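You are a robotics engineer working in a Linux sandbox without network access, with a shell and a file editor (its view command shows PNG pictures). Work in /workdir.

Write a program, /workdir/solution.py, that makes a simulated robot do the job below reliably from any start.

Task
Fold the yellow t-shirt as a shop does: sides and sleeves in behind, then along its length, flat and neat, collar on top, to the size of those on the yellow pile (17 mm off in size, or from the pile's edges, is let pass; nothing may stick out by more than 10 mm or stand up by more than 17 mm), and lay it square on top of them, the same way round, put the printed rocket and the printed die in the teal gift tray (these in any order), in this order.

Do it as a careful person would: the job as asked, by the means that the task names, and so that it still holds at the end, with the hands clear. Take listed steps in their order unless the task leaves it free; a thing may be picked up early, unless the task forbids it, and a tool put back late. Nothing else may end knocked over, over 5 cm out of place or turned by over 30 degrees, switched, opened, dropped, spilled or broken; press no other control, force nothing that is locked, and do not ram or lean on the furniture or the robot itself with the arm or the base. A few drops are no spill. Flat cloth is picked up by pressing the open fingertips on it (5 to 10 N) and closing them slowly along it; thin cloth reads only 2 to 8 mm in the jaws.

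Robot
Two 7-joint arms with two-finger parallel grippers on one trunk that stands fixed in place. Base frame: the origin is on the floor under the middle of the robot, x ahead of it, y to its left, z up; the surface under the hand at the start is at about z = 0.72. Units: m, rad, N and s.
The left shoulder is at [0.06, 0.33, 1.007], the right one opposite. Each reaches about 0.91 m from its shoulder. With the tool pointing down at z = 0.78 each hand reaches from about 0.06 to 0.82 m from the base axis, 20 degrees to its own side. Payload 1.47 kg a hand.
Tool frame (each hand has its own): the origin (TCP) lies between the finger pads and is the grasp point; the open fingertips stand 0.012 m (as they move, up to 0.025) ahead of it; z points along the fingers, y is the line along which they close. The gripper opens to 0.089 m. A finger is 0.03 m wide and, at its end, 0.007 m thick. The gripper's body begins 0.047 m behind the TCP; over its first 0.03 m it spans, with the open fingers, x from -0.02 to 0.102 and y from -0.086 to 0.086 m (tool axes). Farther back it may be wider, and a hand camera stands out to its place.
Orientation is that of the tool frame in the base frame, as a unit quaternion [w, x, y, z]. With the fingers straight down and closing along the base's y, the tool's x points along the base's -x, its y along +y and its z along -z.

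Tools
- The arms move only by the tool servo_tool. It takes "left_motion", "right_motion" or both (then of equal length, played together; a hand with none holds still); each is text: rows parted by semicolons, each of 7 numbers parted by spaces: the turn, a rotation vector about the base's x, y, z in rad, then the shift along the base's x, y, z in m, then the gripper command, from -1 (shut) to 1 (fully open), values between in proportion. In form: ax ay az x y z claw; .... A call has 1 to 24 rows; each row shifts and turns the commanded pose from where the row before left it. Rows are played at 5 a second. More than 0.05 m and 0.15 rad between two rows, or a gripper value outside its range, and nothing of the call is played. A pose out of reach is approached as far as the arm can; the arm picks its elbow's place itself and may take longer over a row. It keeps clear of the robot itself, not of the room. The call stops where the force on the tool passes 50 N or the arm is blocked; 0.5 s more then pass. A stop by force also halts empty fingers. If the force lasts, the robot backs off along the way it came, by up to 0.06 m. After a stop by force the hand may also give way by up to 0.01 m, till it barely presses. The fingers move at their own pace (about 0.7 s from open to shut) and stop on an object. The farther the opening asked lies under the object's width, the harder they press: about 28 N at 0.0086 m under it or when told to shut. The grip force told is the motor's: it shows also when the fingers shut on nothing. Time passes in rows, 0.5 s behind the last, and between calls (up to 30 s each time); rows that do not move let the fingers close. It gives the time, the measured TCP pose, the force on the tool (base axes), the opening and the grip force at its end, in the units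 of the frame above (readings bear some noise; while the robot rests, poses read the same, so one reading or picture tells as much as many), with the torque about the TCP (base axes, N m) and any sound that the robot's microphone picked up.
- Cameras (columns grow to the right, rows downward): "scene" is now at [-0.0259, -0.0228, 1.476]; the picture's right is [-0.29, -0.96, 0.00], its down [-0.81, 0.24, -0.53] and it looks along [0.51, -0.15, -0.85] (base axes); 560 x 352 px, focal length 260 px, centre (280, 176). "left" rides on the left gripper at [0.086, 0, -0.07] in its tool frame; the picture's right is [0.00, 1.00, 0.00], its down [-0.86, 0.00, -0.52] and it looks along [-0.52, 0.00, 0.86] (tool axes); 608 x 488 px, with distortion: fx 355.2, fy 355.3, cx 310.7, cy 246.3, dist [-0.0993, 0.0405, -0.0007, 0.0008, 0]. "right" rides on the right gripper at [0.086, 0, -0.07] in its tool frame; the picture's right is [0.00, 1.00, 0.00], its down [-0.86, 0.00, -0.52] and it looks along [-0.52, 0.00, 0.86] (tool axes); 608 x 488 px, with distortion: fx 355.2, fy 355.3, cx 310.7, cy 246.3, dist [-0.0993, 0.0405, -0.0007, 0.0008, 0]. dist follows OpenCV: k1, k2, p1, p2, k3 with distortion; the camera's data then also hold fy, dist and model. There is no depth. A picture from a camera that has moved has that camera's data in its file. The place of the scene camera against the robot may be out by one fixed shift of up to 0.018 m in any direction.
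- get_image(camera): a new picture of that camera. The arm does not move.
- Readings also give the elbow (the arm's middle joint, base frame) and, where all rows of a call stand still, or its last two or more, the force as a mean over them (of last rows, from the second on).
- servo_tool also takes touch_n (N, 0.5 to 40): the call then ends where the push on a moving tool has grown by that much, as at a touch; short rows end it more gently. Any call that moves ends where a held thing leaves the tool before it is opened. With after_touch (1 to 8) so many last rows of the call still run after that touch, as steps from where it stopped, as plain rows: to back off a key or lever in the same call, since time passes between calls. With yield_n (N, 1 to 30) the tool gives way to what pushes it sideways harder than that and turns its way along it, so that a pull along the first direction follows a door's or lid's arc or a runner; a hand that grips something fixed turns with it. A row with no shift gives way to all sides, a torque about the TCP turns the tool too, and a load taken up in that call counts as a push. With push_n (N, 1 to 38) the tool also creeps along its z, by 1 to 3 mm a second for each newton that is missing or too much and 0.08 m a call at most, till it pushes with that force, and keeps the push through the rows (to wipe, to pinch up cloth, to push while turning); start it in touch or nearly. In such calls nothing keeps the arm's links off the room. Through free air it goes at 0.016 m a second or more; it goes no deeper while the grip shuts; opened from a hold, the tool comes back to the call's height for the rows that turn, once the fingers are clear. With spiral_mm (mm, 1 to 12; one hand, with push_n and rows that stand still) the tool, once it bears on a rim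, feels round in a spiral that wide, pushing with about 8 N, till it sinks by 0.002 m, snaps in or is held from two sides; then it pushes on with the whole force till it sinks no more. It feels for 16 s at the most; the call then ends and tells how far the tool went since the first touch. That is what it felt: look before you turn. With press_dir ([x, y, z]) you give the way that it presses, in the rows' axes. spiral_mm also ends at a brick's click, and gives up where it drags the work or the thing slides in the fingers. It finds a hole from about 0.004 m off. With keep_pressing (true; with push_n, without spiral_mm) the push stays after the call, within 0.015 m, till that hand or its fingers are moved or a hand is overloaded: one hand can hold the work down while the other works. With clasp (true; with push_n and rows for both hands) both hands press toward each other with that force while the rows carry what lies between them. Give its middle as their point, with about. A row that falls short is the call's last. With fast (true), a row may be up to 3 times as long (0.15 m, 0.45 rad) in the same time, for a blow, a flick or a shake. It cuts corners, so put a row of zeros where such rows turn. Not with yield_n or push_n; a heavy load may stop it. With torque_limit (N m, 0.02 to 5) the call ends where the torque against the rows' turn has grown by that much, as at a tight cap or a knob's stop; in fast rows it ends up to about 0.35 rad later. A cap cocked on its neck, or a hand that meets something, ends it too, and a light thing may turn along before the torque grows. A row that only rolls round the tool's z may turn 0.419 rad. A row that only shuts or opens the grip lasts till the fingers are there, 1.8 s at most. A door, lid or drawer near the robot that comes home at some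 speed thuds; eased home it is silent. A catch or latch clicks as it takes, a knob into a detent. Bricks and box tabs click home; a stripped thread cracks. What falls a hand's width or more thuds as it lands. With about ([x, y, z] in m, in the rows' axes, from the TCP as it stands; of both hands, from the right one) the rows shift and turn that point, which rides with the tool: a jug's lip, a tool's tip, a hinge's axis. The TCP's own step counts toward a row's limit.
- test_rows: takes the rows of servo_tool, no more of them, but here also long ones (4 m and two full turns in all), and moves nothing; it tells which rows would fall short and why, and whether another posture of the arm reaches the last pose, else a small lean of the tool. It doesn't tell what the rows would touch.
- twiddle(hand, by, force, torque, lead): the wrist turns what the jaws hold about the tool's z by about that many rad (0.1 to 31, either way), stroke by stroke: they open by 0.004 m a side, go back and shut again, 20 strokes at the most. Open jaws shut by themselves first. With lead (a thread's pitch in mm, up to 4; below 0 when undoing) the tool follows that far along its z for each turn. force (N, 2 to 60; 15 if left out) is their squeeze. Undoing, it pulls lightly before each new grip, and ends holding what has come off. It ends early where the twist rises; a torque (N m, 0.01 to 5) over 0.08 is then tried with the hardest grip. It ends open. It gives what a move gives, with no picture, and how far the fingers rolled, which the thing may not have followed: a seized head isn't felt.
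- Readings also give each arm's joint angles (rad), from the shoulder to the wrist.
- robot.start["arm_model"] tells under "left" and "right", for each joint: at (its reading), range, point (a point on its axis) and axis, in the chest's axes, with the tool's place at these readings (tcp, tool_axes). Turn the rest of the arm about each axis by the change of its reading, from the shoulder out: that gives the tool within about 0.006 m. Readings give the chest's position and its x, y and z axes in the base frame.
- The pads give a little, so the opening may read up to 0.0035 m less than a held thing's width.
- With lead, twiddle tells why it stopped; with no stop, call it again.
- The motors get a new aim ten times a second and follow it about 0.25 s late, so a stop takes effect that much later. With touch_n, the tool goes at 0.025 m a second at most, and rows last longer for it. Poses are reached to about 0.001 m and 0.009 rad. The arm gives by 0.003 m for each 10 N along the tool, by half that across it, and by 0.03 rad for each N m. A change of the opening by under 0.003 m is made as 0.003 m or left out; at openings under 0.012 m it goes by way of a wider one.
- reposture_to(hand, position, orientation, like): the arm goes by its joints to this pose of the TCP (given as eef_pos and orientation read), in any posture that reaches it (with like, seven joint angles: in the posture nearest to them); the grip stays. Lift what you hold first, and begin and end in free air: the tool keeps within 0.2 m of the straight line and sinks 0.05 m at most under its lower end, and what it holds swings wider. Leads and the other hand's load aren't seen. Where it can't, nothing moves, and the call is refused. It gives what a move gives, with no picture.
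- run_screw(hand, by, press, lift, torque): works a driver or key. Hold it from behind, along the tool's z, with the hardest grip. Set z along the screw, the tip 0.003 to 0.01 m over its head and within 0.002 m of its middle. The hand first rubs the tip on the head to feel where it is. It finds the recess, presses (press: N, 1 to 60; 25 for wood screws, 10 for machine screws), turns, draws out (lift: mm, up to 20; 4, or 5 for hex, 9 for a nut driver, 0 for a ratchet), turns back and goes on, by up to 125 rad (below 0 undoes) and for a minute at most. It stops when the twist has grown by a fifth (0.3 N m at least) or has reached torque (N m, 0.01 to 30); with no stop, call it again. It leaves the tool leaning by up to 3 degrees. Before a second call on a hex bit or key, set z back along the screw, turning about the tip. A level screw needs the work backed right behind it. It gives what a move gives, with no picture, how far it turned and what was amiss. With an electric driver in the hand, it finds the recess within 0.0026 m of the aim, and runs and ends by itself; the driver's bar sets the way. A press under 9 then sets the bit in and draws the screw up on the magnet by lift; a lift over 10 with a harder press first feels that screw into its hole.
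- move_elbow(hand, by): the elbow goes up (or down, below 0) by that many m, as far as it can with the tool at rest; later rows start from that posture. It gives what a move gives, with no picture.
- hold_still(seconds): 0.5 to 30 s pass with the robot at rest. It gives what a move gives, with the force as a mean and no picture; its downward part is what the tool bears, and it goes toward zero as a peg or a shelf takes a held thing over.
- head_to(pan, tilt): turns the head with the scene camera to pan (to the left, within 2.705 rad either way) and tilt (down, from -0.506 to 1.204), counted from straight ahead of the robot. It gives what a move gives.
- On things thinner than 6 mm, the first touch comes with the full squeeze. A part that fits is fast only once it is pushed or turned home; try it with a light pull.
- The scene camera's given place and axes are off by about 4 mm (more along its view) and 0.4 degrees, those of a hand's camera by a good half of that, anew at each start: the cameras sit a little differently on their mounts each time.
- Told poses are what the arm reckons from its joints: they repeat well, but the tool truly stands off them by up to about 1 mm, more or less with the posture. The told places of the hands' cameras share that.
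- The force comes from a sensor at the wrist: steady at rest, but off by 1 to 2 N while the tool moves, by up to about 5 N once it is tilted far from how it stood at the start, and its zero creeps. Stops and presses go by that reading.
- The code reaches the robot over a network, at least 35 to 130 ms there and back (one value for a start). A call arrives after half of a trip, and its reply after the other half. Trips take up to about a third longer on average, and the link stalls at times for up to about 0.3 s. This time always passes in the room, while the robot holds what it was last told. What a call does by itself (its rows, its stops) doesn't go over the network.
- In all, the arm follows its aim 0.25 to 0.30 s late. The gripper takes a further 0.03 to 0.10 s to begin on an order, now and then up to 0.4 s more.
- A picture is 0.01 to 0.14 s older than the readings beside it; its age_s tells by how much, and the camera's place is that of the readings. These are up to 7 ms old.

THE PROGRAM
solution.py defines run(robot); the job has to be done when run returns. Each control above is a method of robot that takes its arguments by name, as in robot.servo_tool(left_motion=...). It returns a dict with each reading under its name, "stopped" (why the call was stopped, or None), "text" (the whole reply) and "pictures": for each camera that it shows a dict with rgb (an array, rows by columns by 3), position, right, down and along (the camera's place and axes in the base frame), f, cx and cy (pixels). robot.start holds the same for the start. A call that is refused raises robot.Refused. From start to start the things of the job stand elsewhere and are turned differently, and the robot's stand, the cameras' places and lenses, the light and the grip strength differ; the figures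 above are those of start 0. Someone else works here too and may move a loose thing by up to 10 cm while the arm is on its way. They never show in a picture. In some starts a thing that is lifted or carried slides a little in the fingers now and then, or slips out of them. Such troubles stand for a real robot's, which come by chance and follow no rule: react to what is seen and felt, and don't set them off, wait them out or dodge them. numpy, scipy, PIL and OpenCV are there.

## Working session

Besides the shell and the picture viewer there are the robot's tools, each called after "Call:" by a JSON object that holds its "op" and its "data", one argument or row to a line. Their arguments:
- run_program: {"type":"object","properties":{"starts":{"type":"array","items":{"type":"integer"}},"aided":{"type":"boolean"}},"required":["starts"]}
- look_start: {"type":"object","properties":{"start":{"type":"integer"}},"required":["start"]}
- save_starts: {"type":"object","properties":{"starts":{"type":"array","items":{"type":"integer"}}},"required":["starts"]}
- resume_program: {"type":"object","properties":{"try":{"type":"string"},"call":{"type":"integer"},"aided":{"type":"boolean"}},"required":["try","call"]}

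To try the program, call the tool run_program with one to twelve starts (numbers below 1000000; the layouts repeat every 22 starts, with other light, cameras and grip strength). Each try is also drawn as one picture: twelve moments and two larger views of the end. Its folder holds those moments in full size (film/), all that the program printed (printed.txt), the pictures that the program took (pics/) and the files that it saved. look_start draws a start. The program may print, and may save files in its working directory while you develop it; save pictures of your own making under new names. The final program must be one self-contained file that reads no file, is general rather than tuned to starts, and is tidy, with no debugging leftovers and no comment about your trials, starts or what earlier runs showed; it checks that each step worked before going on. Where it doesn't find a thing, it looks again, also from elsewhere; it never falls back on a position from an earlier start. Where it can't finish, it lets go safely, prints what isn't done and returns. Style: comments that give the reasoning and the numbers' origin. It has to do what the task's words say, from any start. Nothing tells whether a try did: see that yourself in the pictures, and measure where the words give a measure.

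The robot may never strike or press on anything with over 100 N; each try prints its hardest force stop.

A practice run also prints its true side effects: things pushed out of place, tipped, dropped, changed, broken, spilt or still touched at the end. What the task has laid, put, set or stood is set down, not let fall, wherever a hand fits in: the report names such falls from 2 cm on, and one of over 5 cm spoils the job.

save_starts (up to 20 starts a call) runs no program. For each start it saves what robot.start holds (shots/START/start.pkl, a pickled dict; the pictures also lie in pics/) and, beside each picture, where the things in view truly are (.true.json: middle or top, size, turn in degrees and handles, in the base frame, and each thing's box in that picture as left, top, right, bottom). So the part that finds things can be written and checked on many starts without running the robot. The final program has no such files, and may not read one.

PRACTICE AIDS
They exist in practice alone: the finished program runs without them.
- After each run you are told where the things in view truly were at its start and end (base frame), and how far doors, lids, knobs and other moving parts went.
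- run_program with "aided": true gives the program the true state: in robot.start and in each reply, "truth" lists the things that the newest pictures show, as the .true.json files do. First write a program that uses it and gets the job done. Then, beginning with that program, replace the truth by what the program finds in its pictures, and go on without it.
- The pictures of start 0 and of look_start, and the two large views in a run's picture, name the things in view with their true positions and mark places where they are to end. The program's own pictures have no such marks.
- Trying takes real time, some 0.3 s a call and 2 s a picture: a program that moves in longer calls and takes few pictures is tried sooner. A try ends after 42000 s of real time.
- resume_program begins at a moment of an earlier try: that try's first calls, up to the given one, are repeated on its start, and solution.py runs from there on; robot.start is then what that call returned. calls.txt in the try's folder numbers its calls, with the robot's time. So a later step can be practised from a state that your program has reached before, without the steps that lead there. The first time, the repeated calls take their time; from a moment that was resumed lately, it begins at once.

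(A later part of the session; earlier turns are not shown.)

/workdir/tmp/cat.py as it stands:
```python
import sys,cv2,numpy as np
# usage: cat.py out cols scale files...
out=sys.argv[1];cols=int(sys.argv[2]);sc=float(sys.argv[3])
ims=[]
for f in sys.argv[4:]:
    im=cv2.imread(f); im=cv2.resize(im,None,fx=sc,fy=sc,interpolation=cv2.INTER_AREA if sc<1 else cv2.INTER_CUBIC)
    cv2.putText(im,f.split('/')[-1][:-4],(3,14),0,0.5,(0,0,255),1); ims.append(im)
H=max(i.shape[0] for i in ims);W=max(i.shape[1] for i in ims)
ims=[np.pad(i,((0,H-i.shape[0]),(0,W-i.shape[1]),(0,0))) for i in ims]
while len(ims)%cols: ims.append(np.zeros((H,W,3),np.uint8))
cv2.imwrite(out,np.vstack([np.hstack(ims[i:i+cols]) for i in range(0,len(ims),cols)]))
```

```bash
cd /workdir; sed -n 735,765p src/c_steps.py
```

```text
    carry(rig, pair.paths(*rising, way[0]), step=0.03, aside=inward)
    # Seen slantwise from here, the print of a pile that nobody has moved is within 8 mm of its place.
    mark = print_of(rig.picture(OUTER), rectangle(pile.middle, pile.collar, PILE_LENGTH, PILE_WIDTH), PILE_TOP - 0.008)
    if mark is None or norm(mark - pile.mark) > 0.02:
        carry(rig, pair.paths(*rising[::-1]), step=0.03, aside=inward)
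        give_back('the pile does not stand where it was seen')
    carry(rig, pair.paths(*way[1:3]), step=0.025, aside=inward)
    carry(rig, pair.paths(*way[3:]), step=0.025, aside=inward)
    # These deep pinches take a long, low stroke to unroll, and they spring up wide: narrow jaws would drag them.
    let_go(rig, {hand: pile.collar for hand in HANDS}, 0.06, 0.01, 0.05)


def fingers_at(xy, way, gap, tilt=0.0):
    """The outer hand's pose with its jaws along `way` and its lower fingertip at height 0."""
    camera = azimuth(left_of(way) * np.copysign(1, left_of(way) @ (1, -1)))     # not toward the shoulder
    height = (gap / 2 + FINGER_END) * np.sin(tilt) - drawn_back(gap)
    return pose(xy, height, yaw_for(OUTER, xy, camera), way * tilt, gap)


def press_along(rig, path, force):
    """Sets the outer hand on top of the pile in the first of these poses, and presses on through the others."""
    # Leaning along the fingertips' edge keeps both of them on the cloth.
    leaning = within_reach(OUTER, shifted(path[-1], up=PILE_TOP), unit(path[-1][3])) - shifted(path[-1], up=PILE_TOP)
    over = shifted(path[0] + leaning, up=PILE_TOP + 0.05)
    if rig.aim[OUTER][2] > over[2] + 0.03:
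        rig.travel({OUTER: over, INNER: rig.parked(INNER)})
    rig.move({OUTER: over})
    rig.move({OUTER: shifted(over, up=-0.05)}, step=0.01, touch_n=force)
    if path[1:]:
        rig.move({OUTER: shifted(rig.aim[OUTER], up=-0.0005)}, rows=3, push_n=force)
        rig.move({OUTER: [rig.aim[OUTER] + q - path[0] for q in path[1:]]}, step=0.006, push_n=force)
```

```bash
cd /workdir; grep -n "fold_in_length" runs/023_start233/log.txt | head -50; ls runs/023_start233 runs/023_start233/film
```

```text
94: 77.5 2158 fold_in_length.look.travel n=14
97:PIC p08_fold_in_length
98: 83.7 2176 fold_in_length.take_corners.travel n=24
101: 85.3 2181 fold_in_length.take_corners.travel n=2
104: 86.4 2183 fold_in_length.take_corners.hover.travel n=2
106: 88.0 2187 fold_in_length.take_corners.hover n=5
108: 89.1 2201 fold_in_length.take_corners.pinch n=2
110: 90.4 2250 fold_in_length.take_corners.pinch n=3
112: 92.5 2357 fold_in_length.take_corners.pinch n=7
114: 93.7 2430 fold_in_length.take_corners.pinch n=2
116: 94.7 2492 fold_in_length.take_corners n=2
118: 96.6 2608 fold_in_length.take_corners.hover.travel n=2
120: 98.3 2700 fold_in_length.take_corners.hover n=5
122: 99.3 2749 fold_in_length.take_corners.pinch n=2
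124:100.6 2806 fold_in_length.take_corners.pinch n=3
126:102.7 2904 fold_in_length.take_corners.pinch n=7
128:103.8 2965 fold_in_length.take_corners.pinch n=2
130:106.3 3095 fold_in_length.carry n=8
133:109.1 3246 fold_in_length.carry n=7
136:PIC p09_fold_in_length
137:PIC p10_fold_in_length
138:112.1 3461 fold_in_length.carry n=5
141:113.8 3554 fold_in_length.let_go n=5
144:115.1 3620 fold_in_length.let_go.rise n=2
runs/023_start233:
calls.txt
film
film.png
log.txt
p01_turn_over.json
p01_turn_over.png
p02_turn_over.json
p02_turn_over.png
p03_turn_over.json
p03_turn_over.png
p04_turn_over.json
p04_turn_over.png
p05_turn_over-take_fold_line.json
p05_turn_over-take_fold_line.png
p06_turn_over-take_fold_line.json
p06_turn_over-take_fold_line.png
p07_fold_second_side.json
p07_fold_second_side.png
p08_fold_in_length.json
p08_fold_in_length.png
p09_fold_in_length.json
p09_fold_in_length.png
p10_fold_in_length.json
p10_fold_in_length.png
p11_onto_pile-see_folded.json
p11_onto_pile-see_folded.png
p12_onto_pile-see_pile.json
p12_onto_pile-see_pile.png
p13_onto_pile-see_folded.json
p13_onto_pile-see_folded.png
p14_onto_pile-see_pile.json
p14_onto_pile-see_pile.png
p15_onto_pile-slide_pile-see_pile.json
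p15_onto_pile-slide_pile-see_pile.png
p16_onto_pile-slide_pile-see_pile.json
p16_onto_pile-slide_pile-see_pile.png
p17_onto_pile-lay_on_pile-see_folded.json
p17_onto_pile-lay_on_pile-see_folded.png
p18_onto_pile-lay_on_pile.json
p18_onto_pile-lay_on_pile.png
p19_onto_pile-lay_on_pile.json
p19_onto_pile-lay_on_pile.png
p20_onto_pile-tidy-centre_on_pile-see_pile.json
p20_onto_pile-tidy-centre_on_pile-see_pile.png
p21_onto_pile-tidy-centre_on_pile-see_pile.json
p21_onto_pile-tidy-centre_on_pile-see_pile.png
p22_onto_pile-see_pile.json
p22_onto_pile-see_pile.png
p23_onto_pile-slide_pile-see_pile.json
p23_onto_pile-slide_pile-see_pile.png
p24_onto_pile-slide_pile-see_pile.json
p24_onto_pile-slide_pile-see_pile.png
p25_onto_pile-slide_pile-see_pile.json
p25_onto_pile-slide_pile-see_pile.png
p26_fill_tray-find.json
p26_fill_tray-find.png
p27_fill_tray-find.json
p27_fill_tray-find.png
p28_fill_tray-find.json
p28_fill_tray-find.png
p29_fill_tray-put_in_tray.json
p29_fill_tray-put_in_tray.png
p30_fill_tray-find.json
p30_fill_tray-find.png
p31_fill_tray-find.json
p31_fill_tray-find.png
p32_fill_tray-find.json
p32_fill_tray-find.png
p33_fill_tray-find.json
p33_fill_tray-find.png
p34_fill_tray-put_in_tray.json
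p34_fill_tray-put_in_tray.png
p35_fill_tray-put_in_tray.json
p35_fill_tray-put_in_tray.png
p36_fill_tray-find.json
p36_fill_tray-find.png
p37_fill_tray-find.json
p37_fill_tray-find.png
p38_fill_tray-find.json
p38_fill_tray-find.png
p39_fill_tray-put_in_tray.json
p39_fill_tray-put_in_tray.png
p40_fill_tray-put_in_tray.json
p40_fill_tray-put_in_tray.png
p41_fill_tray-find.json
p41_fill_tray-find.png
p42_fill_tray-find.json
p42_fill_tray-find.png
p43_fill_tray-find.json
p43_fill_tray-find.png
pics
printed.txt
solution.py

runs/023_start233/film:
00_0s.png
01_25s.png
02_50s.png
03_73s.png
04_101s.png
05_128s.png
06_152s.png
07_194s.png
08_242s.png
09_302s.png
10_380s.png
11_459s.png
```

```bash
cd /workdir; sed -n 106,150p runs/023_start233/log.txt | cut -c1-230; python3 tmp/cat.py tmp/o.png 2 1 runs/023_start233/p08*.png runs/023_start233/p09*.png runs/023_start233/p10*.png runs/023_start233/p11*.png
```

```text
 88.0 2187 fold_in_length.take_corners.hover n=5
      i [ 0.493  0.011  0.055  3.224  0.    -0.1  ] F=[0.3, -0.3, 0.1] o=0.0399 q=0.6 0.4 -0.0 2.0 0.2 0.6 0.6 T=[0.03, 0.04, 0.0]
 89.1 2201 fold_in_length.take_corners.pinch n=2
      i [ 0.493  0.012  0.005  3.232  0.005 -0.102] F=[-0.2, -0.2, 0.0] o=0.0399 q=0.6 0.5 -0.0 2.0 0.2 0.5 0.6 T=[0.03, -0.04, 0.0]
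 90.4 2250 fold_in_length.take_corners.pinch n=3
      i [ 0.493  0.011  0.003  3.23   0.006 -0.1  ] F=[-3.2, 1.7, 8.6] o=0.0403 q=0.6 0.5 -0.0 2.0 0.2 0.5 0.6 T=[0.17, 0.02, 0.04]
 92.5 2357 fold_in_length.take_corners.pinch n=7
      i [ 0.497 -0.007  0.004  3.228  0.01  -0.104] F=[-0.7, 2.0, 7.1] o=0.0059 q=0.7 0.6 -0.0 2.0 0.2 0.5 0.6 T=[-0.03, 0.01, -0.02]
 93.7 2430 fold_in_length.take_corners.pinch n=2
      i [ 0.494 -0.007  0.025  3.228  0.01  -0.104] F=[-0.2, -0.1, 0.5] o=0.0059 q=0.7 0.5 -0.0 2.0 0.2 0.6 0.6 T=[0.0, -0.03, 0.0]
 94.7 2492 fold_in_length.take_corners n=2
      i [ 0.495 -0.009  0.021  3.224 -0.228 -0.116] F=[0.0, -0.1, 0.2] o=0.0059 q=0.5 0.6 0.0 1.7 0.2 0.9 0.5 T=[0.01, 0.01, 0.0]
 96.6 2608 fold_in_length.take_corners.hover.travel n=2
      o [ 0.351 -0.099  0.139  0.09   0.006 -0.096] F=[0.4, 0.1, -0.1] o=0.0416 q=1.3 -0.2 -0.6 2.5 -0.2 0.9 -2.3 T=[-0.02, 0.07, 0.0]
 98.3 2700 fold_in_length.take_corners.hover n=5
      o [ 0.352 -0.     0.055  0.08   0.004 -0.1  ] F=[0.0, -0.2, -0.5] o=0.0416 q=1.3 0.3 -0.5 2.3 0.1 0.7 -2.4 T=[0.04, 0.01, 0.01]
 99.3 2749 fold_in_length.take_corners.pinch n=2
      o [ 0.352 -0.001  0.006  0.09   0.013 -0.104] F=[0.5, 0.0, -0.5] o=0.0416 q=1.3 0.4 -0.4 2.3 0.2 0.6 -2.5 T=[-0.01, 0.07, 0.0]
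100.6 2806 fold_in_length.take_corners.pinch n=3
      o [ 0.352  0.001  0.002  0.09   0.01  -0.098] F=[-2.6, -0.6, 8.5] o=0.0422 q=1.3 0.4 -0.4 2.3 0.2 0.6 -2.5 T=[0.07, 0.23, 0.04]
102.7 2904 fold_in_length.take_corners.pinch n=7
      o [ 0.355 -0.019  0.004  0.088  0.018 -0.095] F=[-0.2, 1.6, 6.6] o=0.0043 q=1.3 0.4 -0.4 2.3 0.1 0.5 -2.5 T=[0.04, 0.06, 0.0]
103.8 2965 fold_in_length.take_corners.pinch n=2
      o [ 0.354 -0.021  0.025  0.088  0.01  -0.1  ] F=[0.3, -0.1, -0.4] o=0.0043 q=1.3 0.3 -0.5 2.3 0.1 0.6 -2.5 T=[0.02, 0.04, 0.0]
106.3 3095 fold_in_length.carry n=8
      i [ 0.485  0.132  0.169  3.228 -0.15  -0.008] F=[-0.5, 0.1, 0.0] o=0.0053 q=0.5 0.2 -0.1 2.0 0.1 1.1 0.4 T=[-0.04, -0.08, -0.01]
      o [0.338 0.118 0.17  0.09  0.146 0.009] F=[0.3, -0.1, -0.5] o=0.0043 q=1.4 0.2 -0.4 2.0 -0.1 0.9 -2.1 T=[0.01, 0.05, 0.0]
109.1 3246 fold_in_length.carry n=7
      i [ 0.503 -0.057  0.101  3.236 -0.102 -0.009] F=[-0.1, 0.1, -0.1] o=0.0053 q=0.7 0.6 0.0 1.6 0.1 1.1 0.8 T=[-0.04, -0.01, -0.01]
      o [ 0.356 -0.074  0.1    0.098  0.092  0.003] F=[0.3, -0.2, -0.6] o=0.0043 q=1.3 -0.1 -0.6 2.6 -0.2 0.6 -2.3 T=[0.03, 0.04, 0.0]
PIC p09_fold_in_length
PIC p10_fold_in_length
112.1 3461 fold_in_length.carry n=5
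      i [ 0.51  -0.129  0.026  3.242 -0.066  0.238] F=[-0.4, 0.5, 0.8] o=0.005 q=0.9 1.1 -0.0 0.9 -0.1 1.4 1.0 T=[-0.09, -0.04, -0.02]
      o [ 0.363 -0.147  0.026  0.103  0.073  0.306] F=[0.0, -0.1, -0.1] o=0.0043 q=2.0 -0.2 -1.6 2.8 0.2 0.1 -3.1 T=[0.04, 0.0, -0.02]
113.8 3554 fold_in_length.let_go n=5
      i [ 0.512 -0.165  0.046  3.24  -0.008  0.164] F=[-0.5, 0.2, 0.4] o=0.0257 q=0.9 1.1 -0.0 0.9 -0.1 1.3 1.0 T=[-0.02, -0.06, -0.02]
      o [ 0.367 -0.181  0.046  0.103  0.073  0.306] F=[-0.6, -0.4, -0.5] o=0.0248 q=1.5 -0.3 -1.3 2.9 -0.2 0.2 -2.9 T=[0.09, -0.06, -0.04]
115.1 3620 fold_in_length.let_go.rise n=2
      i [ 0.513 -0.165  0.13   3.242  0.025  0.132] F=[-0.3, 0.5, 0.3] o=0.0257 q=0.9 0.9 -0.0 0.9 -0.1 1.4 1.0 T=[-0.08, -0.04, -0.02]
      o [ 0.367 -0.182  0.13   0.101  0.071  0.305] F=[-0.6, 0.1, 0.0] o=0.0248 q=1.1 -0.6 -0.9 2.8 -0.4 0.6 -2.7 T=[0.03, -0.07, -0.04]
119.8 3659 onto_pile.see_folded.look.travel n=20
      i [ 0.458  0.33   0.219  3.138 -0.002  0.   ] F=[-0.2, -0.4, 0.3] o=0.0257 q=0.4 -0.3 -0.4 2.3 -0.1 1.1 0.1 T=[0.05, -0.03, 0.0]
      o [ 0.406 -0.067  0.24  -2.47   0.313  0.257] F=[0.1, -0.5, -0.8] o=0.0888 q=0.6 -0.4 0.0 2.6 0.0 0.6 -0.1 T=[0.11, 0.02, 0.02]
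PIC p11_onto_pile-see_folded
```

View /workdir/tmp/o.png

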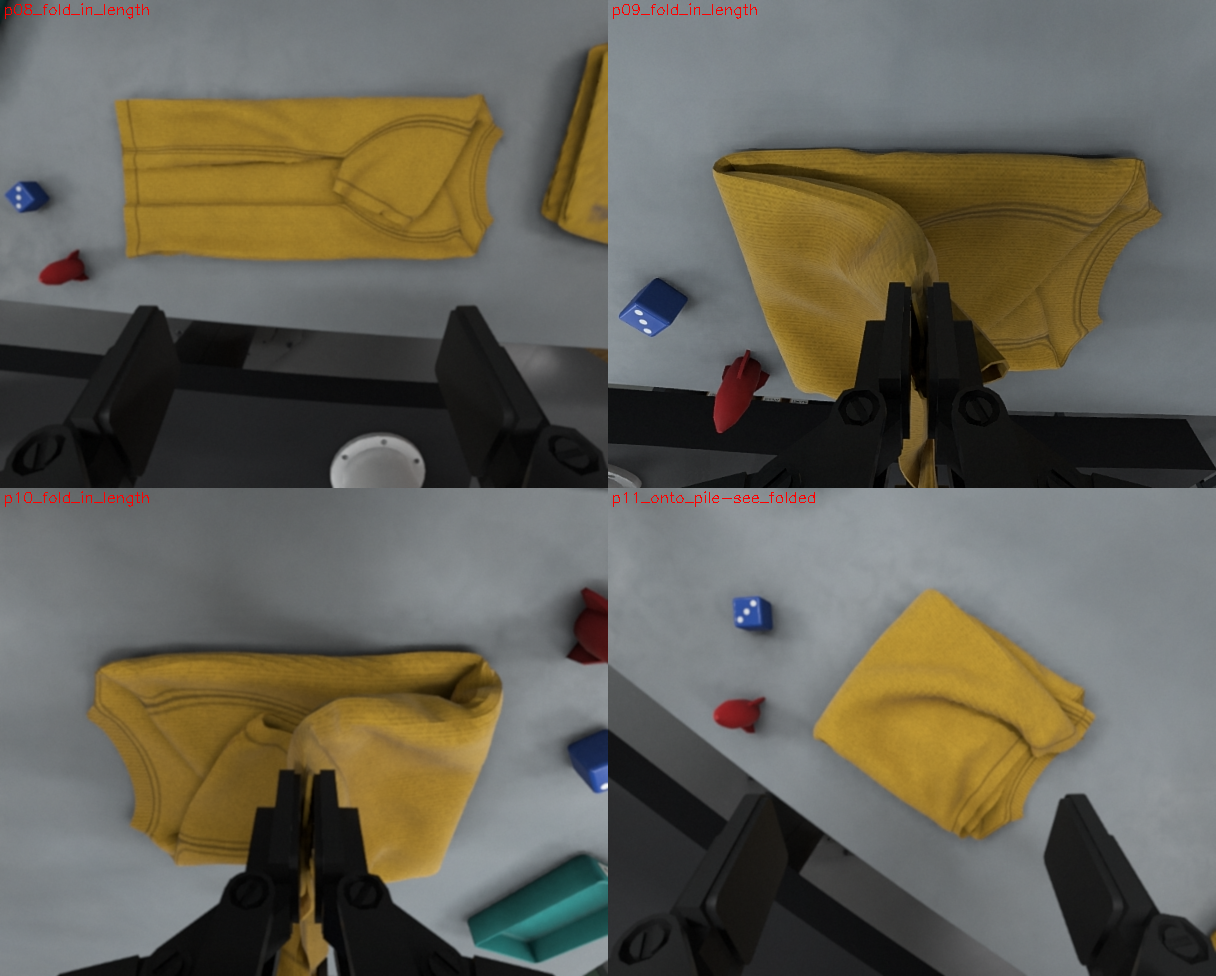

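```bash
cd /workdir; for d in runs/02[013]_start*; do s=${d##*start}; echo -n "$d L$((s%22)) "; grep -A2 "fold_in_length.carry n" $d/log.txt | grep -o "o=0.[0-9]*" | head -2 | tr '\n' ' '; grep "LOG see_folded" $d/log.txt | head -1 | cut -c40-140; done; grep -h "LOG plan_swing" runs/02[013]_start*/log.txt | grep -o "Pile(.*" | sort | head -40
```

```text
runs/020_start198 L0 o=0.0033 o=0.0036 [ 0.408 -0.112], [-0.127  0.992], 0.2427, 0.1847]]
runs/020_start199 L1 o=0.0041 o=0.0043 [ 0.362 -0.142], [-0.224  0.974], 0.2419, 0.1803]]
runs/020_start201 L3 o=0.0048 o=0.0033 [ 0.392 -0.099], [-0.208  0.978], 0.2303, 0.1908]]
runs/020_start202 L4 o=0.0048 o=0.0045 [ 0.363 -0.19 ], [-0.231  0.973], 0.2297, 0.1887]]
runs/020_start205 L7 o=0.0032 o=0.0035 [ 0.408 -0.168], [-0.084  0.996], 0.2453, 0.1949]]
runs/020_start206 L8 o=0.004 o=0.0036 [ 0.427 -0.093], [-0.111  0.994], 0.2429, 0.1831]]
runs/020_start207 L9 o=0.0048 o=0.0036 [ 0.369 -0.215], [-0.236  0.972], 0.2350, 0.1905]]
runs/020_start208 L10 o=0.0059 o=0.0049 [ 0.373 -0.182], [-0.22   0.975], 0.2361, 0.1845]]
runs/020_start209 L11 o=0.0044 o=0.0041 [ 0.372 -0.133], [-0.209  0.978], 0.2407, 0.1931]]
runs/020_start213 L15 o=0.004 o=0.0048 [ 0.431 -0.081], [-0.105  0.994], 0.2378, 0.1885]]
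runs/020_start214 L16 o=0.0043 o=0.0039 [ 0.383 -0.093], [-0.193  0.981], 0.2259, 0.1859]]
runs/020_start218 L20 o=0.0059 o=0.0035 [ 0.406 -0.094], [-0.214  0.977], 0.2366, 0.2186]]
runs/021_start220 L0 o=0.0046 o=0.0046 [ 0.403 -0.121], [-0.109  0.994], 0.2408, 0.1815]]
runs/021_start222 L2 o=0.0048 o=0.0037 [ 0.355 -0.093], [-0.369  0.93 ], 0.2320, 0.1943]]
runs/021_start223 L3 o=0.0047 o=0.0039 [ 0.386 -0.095], [-0.23   0.973], 0.2305, 0.1847]]
runs/021_start224 L4 o=0.0052 o=0.0036 [ 0.358 -0.189], [-0.254  0.967], 0.2262, 0.1913]]
runs/021_start225 L5 runs/021_start226 L6 o=0.0056 o=0.0043 0.382 -0.107], [-0.138  0.99 ], 0.2327, 0.1896]]
runs/021_start227 L7 o=0.0035 o=0.0035 [ 0.413 -0.16 ], [-0.112  0.994], 0.2499, 0.1828]]
runs/021_start228 L8 o=0.0059 o=0.0049 [ 0.414 -0.088], [-0.062  0.998], 0.2329, 0.1827]]
runs/021_start229 L9 o=0.0047 o=0.004 [ 0.366 -0.227], [-0.366  0.931], 0.2377, 0.1830]]
runs/021_start230 L10 o=0.0048 o=0.004 [ 0.363 -0.169], [-0.284  0.959], 0.2363, 0.1947]]
runs/021_start236 L16 o=0.004 o=0.004 [ 0.375 -0.11 ], [-0.219  0.976], 0.2184, 0.1823]]
runs/021_start240 L20 o=0.0052 o=0.0036 [ 0.377 -0.103], [-0.226  0.974], 0.2322, 0.1921]]
runs/023_start221 L1 o=0.004 o=0.0043 [ 0.422 -0.162], [-0.107  0.994], 0.2440, 0.1849]]
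runs/023_start231 L11 o=0.004 o=0.0043 [ 0.383 -0.157], [-0.174  0.985], 0.2376, 0.1828]]
runs/023_start232 L12 o=0.0041 o=0.0036 [ 0.409 -0.138], [-0.171  0.985], 0.2412, 0.1876]]
runs/023_start233 L13 o=0.0053 o=0.0043 [ 0.434 -0.092], [-0.056  0.998], 0.2254, 0.1957]]
runs/023_start234 L14 o=0.0035 o=0.0041 [ 0.445 -0.067], [-0.119  0.993], 0.2434, 0.1898]]
runs/023_start237 L17 o=0.0048 o=0.004 [ 0.388 -0.227], [-0.318  0.948], 0.2356, 0.1900]]
runs/023_start239 L19 o=0.0032 o=0.0036 [ 0.429 -0.071], [-0.072  0.997], 0.2414, 0.1901]]
runs/023_start241 L21 o=0.004 o=0.004 [ 0.391 -0.165], [-0.18   0.984], 0.2387, 0.1979]]
runs/023_start246 L4 o=0.0051 o=0.0032 [ 0.365 -0.216], [-0.326  0.945], 0.2372, 0.1908]]
runs/023_start247 L5 o=0.0037 o=0.004 [ 0.409 -0.083], [-0.104  0.995], 0.2439, 0.1821]]
runs/023_start249 L7 o=0.0036 o=0.0044 [ 0.41 -0.2 ], [-0.055  0.999], 0.2427, 0.1871]]
runs/023_start251 L9 o=0.0059 o=0.004 [ 0.359 -0.231], [-0.276  0.961], 0.2277, 0.1935]]
Pile([ 0.41  -0.345] 11.0 0.000 0.000 None)]
Pile([ 0.41  -0.345] 11.0 0.000 0.000 None)]
Pile([ 0.41  -0.345] 11.0 0.000 0.000 None)]
Pile([ 0.41  -0.375] 18.0 0.000 0.000 None)]
Pile([ 0.41  -0.375] 18.0 0.000 0.000 None)]
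Pile([ 0.41  -0.375] 18.0 0.000 0.000 None)]
Pile([ 0.41  -0.375] 25.0 0.000 0.000 None)]
Pile([ 0.41  -0.375] 25.0 0.000 0.000 None)]
Pile([ 0.41  -0.375] 25.0 0.000 0.000 None)]
Pile([ 0.41  -0.405] -155.0 0.000 0.000 None)]
Pile([ 0.41  -0.405] 25.0 0.000 0.000 None)]
Pile([ 0.41  -0.435] -169.0 0.000 0.000 None)]
Pile([ 0.41  -0.435] -176.0 0.000 0.000 None)]
Pile([ 0.41  -0.435] 25.0 0.000 0.000 None)]
Pile([ 0.41 -0.36] -162.0 0.000 0.000 None)]
Pile([ 0.41 -0.36] 18.0 0.000 0.000 None)]
Pile([ 0.41 -0.39] -155.0 0.000 0.000 None)]
Pile([ 0.41 -0.39] -155.0 0.000 0.000 None)]
Pile([ 0.41 -0.39] 25.0 0.000 0.000 None)]
Pile([ 0.41 -0.39] 25.0 0.000 0.000 None)]
Pile([ 0.41 -0.42] -155.0 0.000 0.000 None)]
Pile([ 0.41 -0.42] -169.0 0.000 0.000 None)]
Pile([ 0.41 -0.42] -176.0 0.000 0.000 None)]
Pile([ 0.43  -0.405] -169.0 0.000 0.000 None)]
Pile([ 0.43 -0.36] -155.0 0.000 0.000 None)]
Pile([ 0.441 -0.39 ] 25.0 0.000 0.000 None)]
Pile([ 0.441 -0.405] 25.0 0.000 0.000 None)]
Pile([ 0.441 -0.465] 25.0 0.000 0.000 None)]
Pile([ 0.449 -0.345] 18.0 0.000 0.000 None)]
Pile([ 0.45  -0.285] -169.0 0.000 0.000 None)]
Pile([ 0.45  -0.285] -169.0 0.000 0.000 None)]
Pile([ 0.45 -0.3 ] -169.0 0.000 0.000 None)]
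Pile([ 0.45 -0.3 ] -169.0 0.000 0.000 None)]
Pile([ 0.45 -0.3 ] -169.0 0.000 0.000 None)]
Pile([ 0.45 -0.33] -155.0 0.000 0.000 None)]
```

```bash
cd /workdir; ls runs/023_start246/*.png | head -40; grep -n "lay_on_pile\|LOG\|PIC" runs/023_start246/log.txt | sed -n 20,75p | cut -c1-200
```

```text
runs/023_start246/film.png
runs/023_start246/p01_turn_over.png
runs/023_start246/p02_turn_over.png
runs/023_start246/p03_turn_over.png
runs/023_start246/p04_turn_over.png
runs/023_start246/p05_turn_over-take_fold_line.png
runs/023_start246/p06_turn_over-take_fold_line.png
runs/023_start246/p07_fold_second_side.png
runs/023_start246/p08_fold_in_length.png
runs/023_start246/p09_fold_in_length.png
runs/023_start246/p10_fold_in_length.png
runs/023_start246/p11_onto_pile-see_folded.png
runs/023_start246/p12_onto_pile-see_pile.png
runs/023_start246/p13_onto_pile-see_folded.png
runs/023_start246/p14_onto_pile-see_pile.png
runs/023_start246/p15_onto_pile-slide_pile-see_pile.png
runs/023_start246/p16_onto_pile-slide_pile-see_pile.png
runs/023_start246/p17_onto_pile-lay_on_pile-see_folded.png
runs/023_start246/p18_onto_pile-lay_on_pile.png
runs/023_start246/p19_onto_pile-lay_on_pile.png
runs/023_start246/p20_onto_pile-tidy-centre_on_pile-see_pile.png
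runs/023_start246/p21_onto_pile-tidy-centre_on_pile-see_pile.png
runs/023_start246/p22_onto_pile-see_pile.png
runs/023_start246/p23_onto_pile-slide_pile-see_pile.png
runs/023_start246/p24_onto_pile-slide_pile-see_pile.png
runs/023_start246/p25_onto_pile-slide_pile-see_pile.png
runs/023_start246/p26_onto_pile-slide_pile-see_pile.png
runs/023_start246/p27_fill_tray-find.png
runs/023_start246/p28_fill_tray-find.png
runs/023_start246/p29_fill_tray-find.png
runs/023_start246/p30_fill_tray-put_in_tray.png
runs/023_start246/p31_fill_tray-put_in_tray.png
runs/023_start246/p32_fill_tray-find.png
runs/023_start246/p33_fill_tray-find.png
runs/023_start246/p34_fill_tray-find.png
runs/023_start246/p35_fill_tray-put_in_tray.png
runs/023_start246/p36_fill_tray-put_in_tray.png
runs/023_start246/p37_fill_tray-find.png
runs/023_start246/p38_fill_tray-find.png
runs/023_start246/p39_fill_tray-find.png
159:LOG plan_swing [[[[ 0.537 -0.098], 0.7138], [[ 0.573 -0.122], 0.4758], [[ 0.603 -0.155], 0.2379], [[ 0.624 -0.193], 0.0000], [[ 0.654 -0.193], 0.0000]], Pile([ 0.41  -0.435] -169.0 0.000 0.000 Non
183:PIC p13_onto_pile-see_folded
184:LOG see_folded [pts([ 0.564 -0.195]), [[ 0.556 -0.191], [0.998 0.055], 0.2303, 0.1953]]
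188:PIC p14_onto_pile-see_pile
189:LOG print_of [ 0.617 -0.701]
190:LOG see_pile Pile([ 0.599 -0.701] 166.5 0.221 0.181 [ 0.617 -0.701])
191:LOG next_push Push(side 3 0.290 0.24)
205:PIC p15_onto_pile-slide_pile-see_pile
206:LOG print_of [ 0.656 -0.416]
207:LOG see_pile Pile([ 0.638 -0.419] 175.9 0.221 0.180 [ 0.656 -0.416])
208:LOG next_push Push(side 0 0.229 0.26)
222:PIC p16_onto_pile-slide_pile-see_pile
223:LOG print_of [ 0.431 -0.421]
224:LOG see_pile Pile([ 0.415 -0.427] -171.1 0.219 0.181 [ 0.431 -0.421])
225:LOG next_push None
226:197.4 4536 onto_pile.lay_on_pile.see_folded.look.travel n=6
229:PIC p17_onto_pile-lay_on_pile-see_folded
230:LOG see_folded [pts([ 0.564 -0.195]), [[ 0.556 -0.191], [0.999 0.053], 0.2297, 0.1961]]
231:201.1 4548 onto_pile.lay_on_pile.take_corners.travel n=14
234:202.1 4553 onto_pile.lay_on_pile.take_corners.hover.travel n=2
236:203.8 4558 onto_pile.lay_on_pile.take_corners.hover n=5
238:205.0 4586 onto_pile.lay_on_pile.take_corners.pinch n=2
240:206.2 4653 onto_pile.lay_on_pile.take_corners.pinch n=3
242:208.3 4778 onto_pile.lay_on_pile.take_corners.pinch n=7
244:209.3 4848 onto_pile.lay_on_pile.take_corners.pinch n=2
246:210.7 4938 onto_pile.lay_on_pile.take_corners n=3
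248:211.7 4995 onto_pile.lay_on_pile.take_corners.hover.travel n=2
250:213.3 5081 onto_pile.lay_on_pile.take_corners.hover n=5
252:214.3 5134 onto_pile.lay_on_pile.take_corners.pinch n=2
254:215.6 5205 onto_pile.lay_on_pile.take_corners.pinch n=3
256:217.6 5362 onto_pile.lay_on_pile.take_corners.pinch n=7
258:218.7 5445 onto_pile.lay_on_pile.take_corners.pinch n=2
260:220.0 5552 onto_pile.lay_on_pile.carry n=3
263:PIC p18_onto_pile-lay_on_pile
264:LOG yellow_area 0.0000
265:224.7 5880 onto_pile.lay_on_pile.carry n=15
268:PIC p19_onto_pile-lay_on_pile
269:LOG print_of [ 0.432 -0.422]
270:227.3 6079 onto_pile.lay_on_pile.carry n=5
273:229.9 6285 onto_pile.lay_on_pile.carry n=9
276:232.4 6409 onto_pile.lay_on_pile.let_go n=6
279:233.4 6420 onto_pile.lay_on_pile.let_go.rise n=2
285:PIC p20_onto_pile-tidy-centre_on_pile-see_pile
287:LOG print_of [ 0.423 -0.435]
288:LOG see_pile Pile([ 0.416 -0.43 ] -171.8 0.230 0.200 [ 0.423 -0.435])
330:PIC p21_onto_pile-tidy-centre_on_pile-see_pile
331:LOG print_of [ 0.424 -0.43 ]
332:LOG see_pile Pile([ 0.418 -0.424] -168.9 0.230 0.205 [ 0.424 -0.43 ])
380:PIC p22_onto_pile-see_pile
381:LOG print_of [ 0.426 -0.429]
382:LOG see_pile Pile([ 0.419 -0.425] -170.7 0.230 0.206 [ 0.426 -0.429])
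383:LOG next_push Push(side 1 0.252 -0.22)
397:PIC p23_onto_pile-slide_pile-see_pile
398:LOG print_of [ 0.437 -0.659]
399:LOG see_pile Pile([ 0.431 -0.654] 178.7 0.231 0.202 [ 0.437 -0.659])
400:LOG next_push Push(side 1 0.024 -0.02)
```

```bash
cd /workdir; python3 tmp/cat.py tmp/o.png 3 0.8 runs/023_start246/p08*.png runs/023_start246/p11*.png runs/023_start246/p13*.png runs/023_start246/p20*.png runs/023_start246/p22*.png runs/023_start246/p26*.png runs/021_start228/p11*.png runs/020_start218/p11*.png runs/023_start251/p11*.png
```

```text
(no output)
```

View /workdir/tmp/o.png

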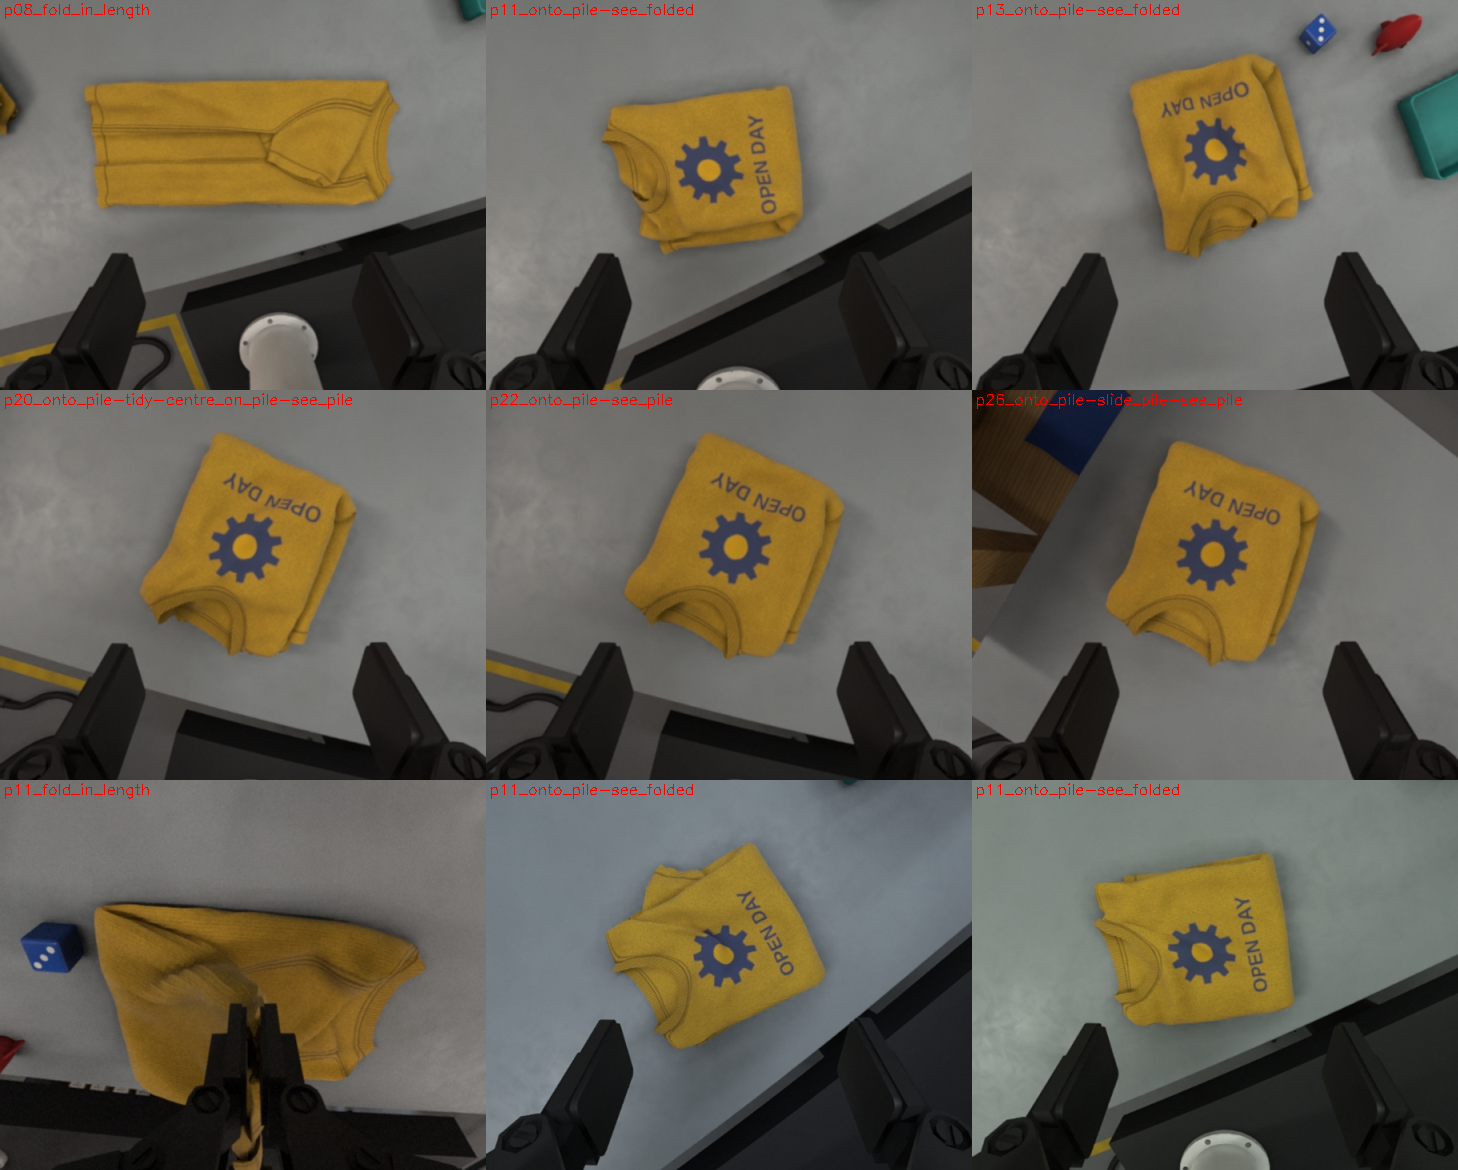

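```bash
cd /workdir; python3 tmp/cat.py tmp/o.png 4 0.7 runs/023_start246/p09*.png runs/023_start246/p10*.png runs/023_start251/p09*.png runs/023_start251/p10*.png runs/023_start237/p09*.png runs/023_start237/p10*.png runs/021_start224/p09*.png runs/021_start224/p10*.png runs/021_start229/p09*.png runs/021_start229/p10*.png runs/021_start230/p09*.png runs/021_start230/p10*.png; sed -n 108,146p runs/023_start246/log.txt | cut -c1-160
```

```text
      i [ 0.396 -0.088  0.052  3.411  0.027 -0.097] F=[0.1, 0.1, 0.2] o=0.0616 q=0.5 0.4 0.4 2.1 -0.2 0.6 1.3 T=[-0.01, 0.02, 0.02]
 94.7 2212 fold_in_length.take_corners.pinch n=2
      i [ 0.396 -0.088  0.003  3.411  0.025 -0.094] F=[0.2, 0.0, 0.3] o=0.0616 q=0.5 0.6 0.3 2.1 -0.3 0.5 1.3 T=[0.0, 0.02, 0.02]
 96.4 2288 fold_in_length.take_corners.pinch n=3
      i [ 0.397 -0.089  0.     3.409  0.027 -0.093] F=[-0.6, -0.9, 6.6] o=0.0599 q=0.5 0.6 0.3 2.1 -0.3 0.5 1.3 T=[-0.16, 0.09, 0.03]
 98.5 2422 fold_in_length.take_corners.pinch n=7
      i [ 0.406 -0.118  0.006  3.415  0.025 -0.096] F=[-0.3, -0.9, 6.8] o=0.0059 q=0.6 0.6 0.3 1.9 -0.3 0.5 1.4 T=[0.06, 0.01, -0.01]
 99.5 2496 fold_in_length.take_corners.pinch n=2
      i [ 0.405 -0.116  0.026  3.415  0.025 -0.096] F=[0.0, 0.2, -0.3] o=0.0057 q=0.6 0.6 0.4 2.0 -0.3 0.6 1.3 T=[0.02, -0.01, 0.0]
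100.7 2568 fold_in_length.take_corners n=2
      i [ 0.404 -0.117  0.021  3.413 -0.203 -0.157] F=[0.3, 0.3, -0.1] o=0.0057 q=0.4 0.7 0.5 1.8 -0.1 0.7 1.1 T=[-0.02, 0.02, 0.03]
101.7 2624 fold_in_length.take_corners.hover.travel n=2
      o [ 0.259 -0.227  0.14   0.265 -0.032 -0.123] F=[0.0, 0.0, -0.3] o=0.0589 q=0.5 -0.7 0.0 2.9 -0.1 1.1 -2.8 T=[-0.01, 0.0, 0.02]
103.3 2710 fold_in_length.take_corners.hover n=5
      o [ 0.259 -0.128  0.054  0.279  0.036 -0.098] F=[0.1, -0.1, -0.1] o=0.0589 q=0.6 -0.2 0.2 2.9 -0.1 0.6 -2.5 T=[0.01, 0.02, 0.02]
104.3 2756 fold_in_length.take_corners.pinch n=2
      o [ 0.26  -0.128  0.002  0.269  0.025 -0.094] F=[0.0, 0.0, -0.1] o=0.0589 q=0.6 -0.0 0.3 2.9 -0.2 0.4 -2.4 T=[0.0, -0.01, 0.03]
105.6 2810 fold_in_length.take_corners.pinch n=3
      o [ 0.26  -0.126 -0.001  0.275  0.024 -0.084] F=[-3.5, -0.6, 8.3] o=0.0599 q=0.5 -0.0 0.3 2.9 -0.2 0.3 -2.4 T=[-0.25, 0.15, -0.09]
107.6 2910 fold_in_length.take_corners.pinch n=7
      o [ 0.269 -0.153  0.004  0.265  0.028 -0.091] F=[0.1, -1.1, 6.5] o=0.0035 q=0.5 -0.1 0.2 2.9 -0.2 0.3 -2.5 T=[-0.05, -0.1, 0.0]
108.6 2965 fold_in_length.take_corners.pinch n=2
      o [ 0.267 -0.155  0.027  0.265  0.026 -0.091] F=[-0.1, 0.3, -0.2] o=0.0032 q=0.6 -0.2 0.2 2.9 -0.1 0.5 -2.6 T=[-0.04, -0.02, 0.01]
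111.0 3098 fold_in_length.carry n=8
      i [ 0.363  0.018  0.169  3.411 -0.164 -0.042] F=[0.0, -0.1, -0.3] o=0.0051 q=0.3 0.0 0.5 2.2 0.1 1.1 0.9 T=[0.06, 0.01, 0.01]
      o [ 0.22  -0.023  0.171  0.263  0.115  0.029] F=[0.1, 0.0, -0.6] o=0.0032 q=0.8 -0.4 0.4 2.6 0.1 0.9 -2.3 T=[0.01, -0.01, 0.0]
113.8 3268 fold_in_length.carry n=7
      i [ 0.409 -0.174  0.099  3.444 -0.138 -0.037] F=[-0.2, -0.1, -0.1] o=0.0051 q=0.6 0.7 0.4 1.5 -0.2 1.1 1.3 T=[0.05, -0.02, 0.01]
      o [ 0.268 -0.219  0.1    0.3   -0.09  -0.058] F=[0.2, 0.1, -0.3] o=0.0032 q=0.6 -0.6 -0.1 2.9 -0.1 0.9 -2.9 T=[-0.03, 0.03, 0.04]
PIC p09_fold_in_length
PIC p10_fold_in_length
116.7 3491 fold_in_length.carry n=5
      i [ 0.452 -0.245  0.025  3.449 -0.017  0.034] F=[-0.2, -0.3, 0.5] o=0.0057 q=0.8 1.1 0.3 0.9 -0.3 1.2 1.4 T=[-0.02, 0.02, 0.02]
      o [ 0.311 -0.29   0.027  0.301 -0.126  0.292] F=[0.3, -0.4, -0.2] o=0.0032 q=1.2 -0.7 -1.5 2.9 -0.7 0.7 -3.1 T=[0.04, 0.01, 0.01]
119.3 3641 fold_in_length.let_go n=6
      i [ 0.467 -0.295  0.044  3.448  0.09  -0.14 ] F=[0.2, -0.2, 0.0] o=0.0251 q=0.8 1.1 0.3 0.9 -0.3 1.0 1.4 T=[0.04, 0.03, 0.02]
      o [ 0.324 -0.34   0.046  0.299 -0.125  0.292] F=[0.2, -0.1, -0.4] o=0.0248 q=1.1 -1.0 -1.5 2.7 -0.9 1.0 -3.0 T=[-0.02, 0.02, 0.01]
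121.1 3647 fold_in_length.let_go.rise n=2
      i [ 0.466 -0.296  0.129  3.446  0.1   -0.149] F=[0.1, 0.0, 0.0] o=0.0251 q=0.8 1.0 0.3 0.9 -0.3 1.1 1.4 T=[0.0, 0.02, 0.01]
```

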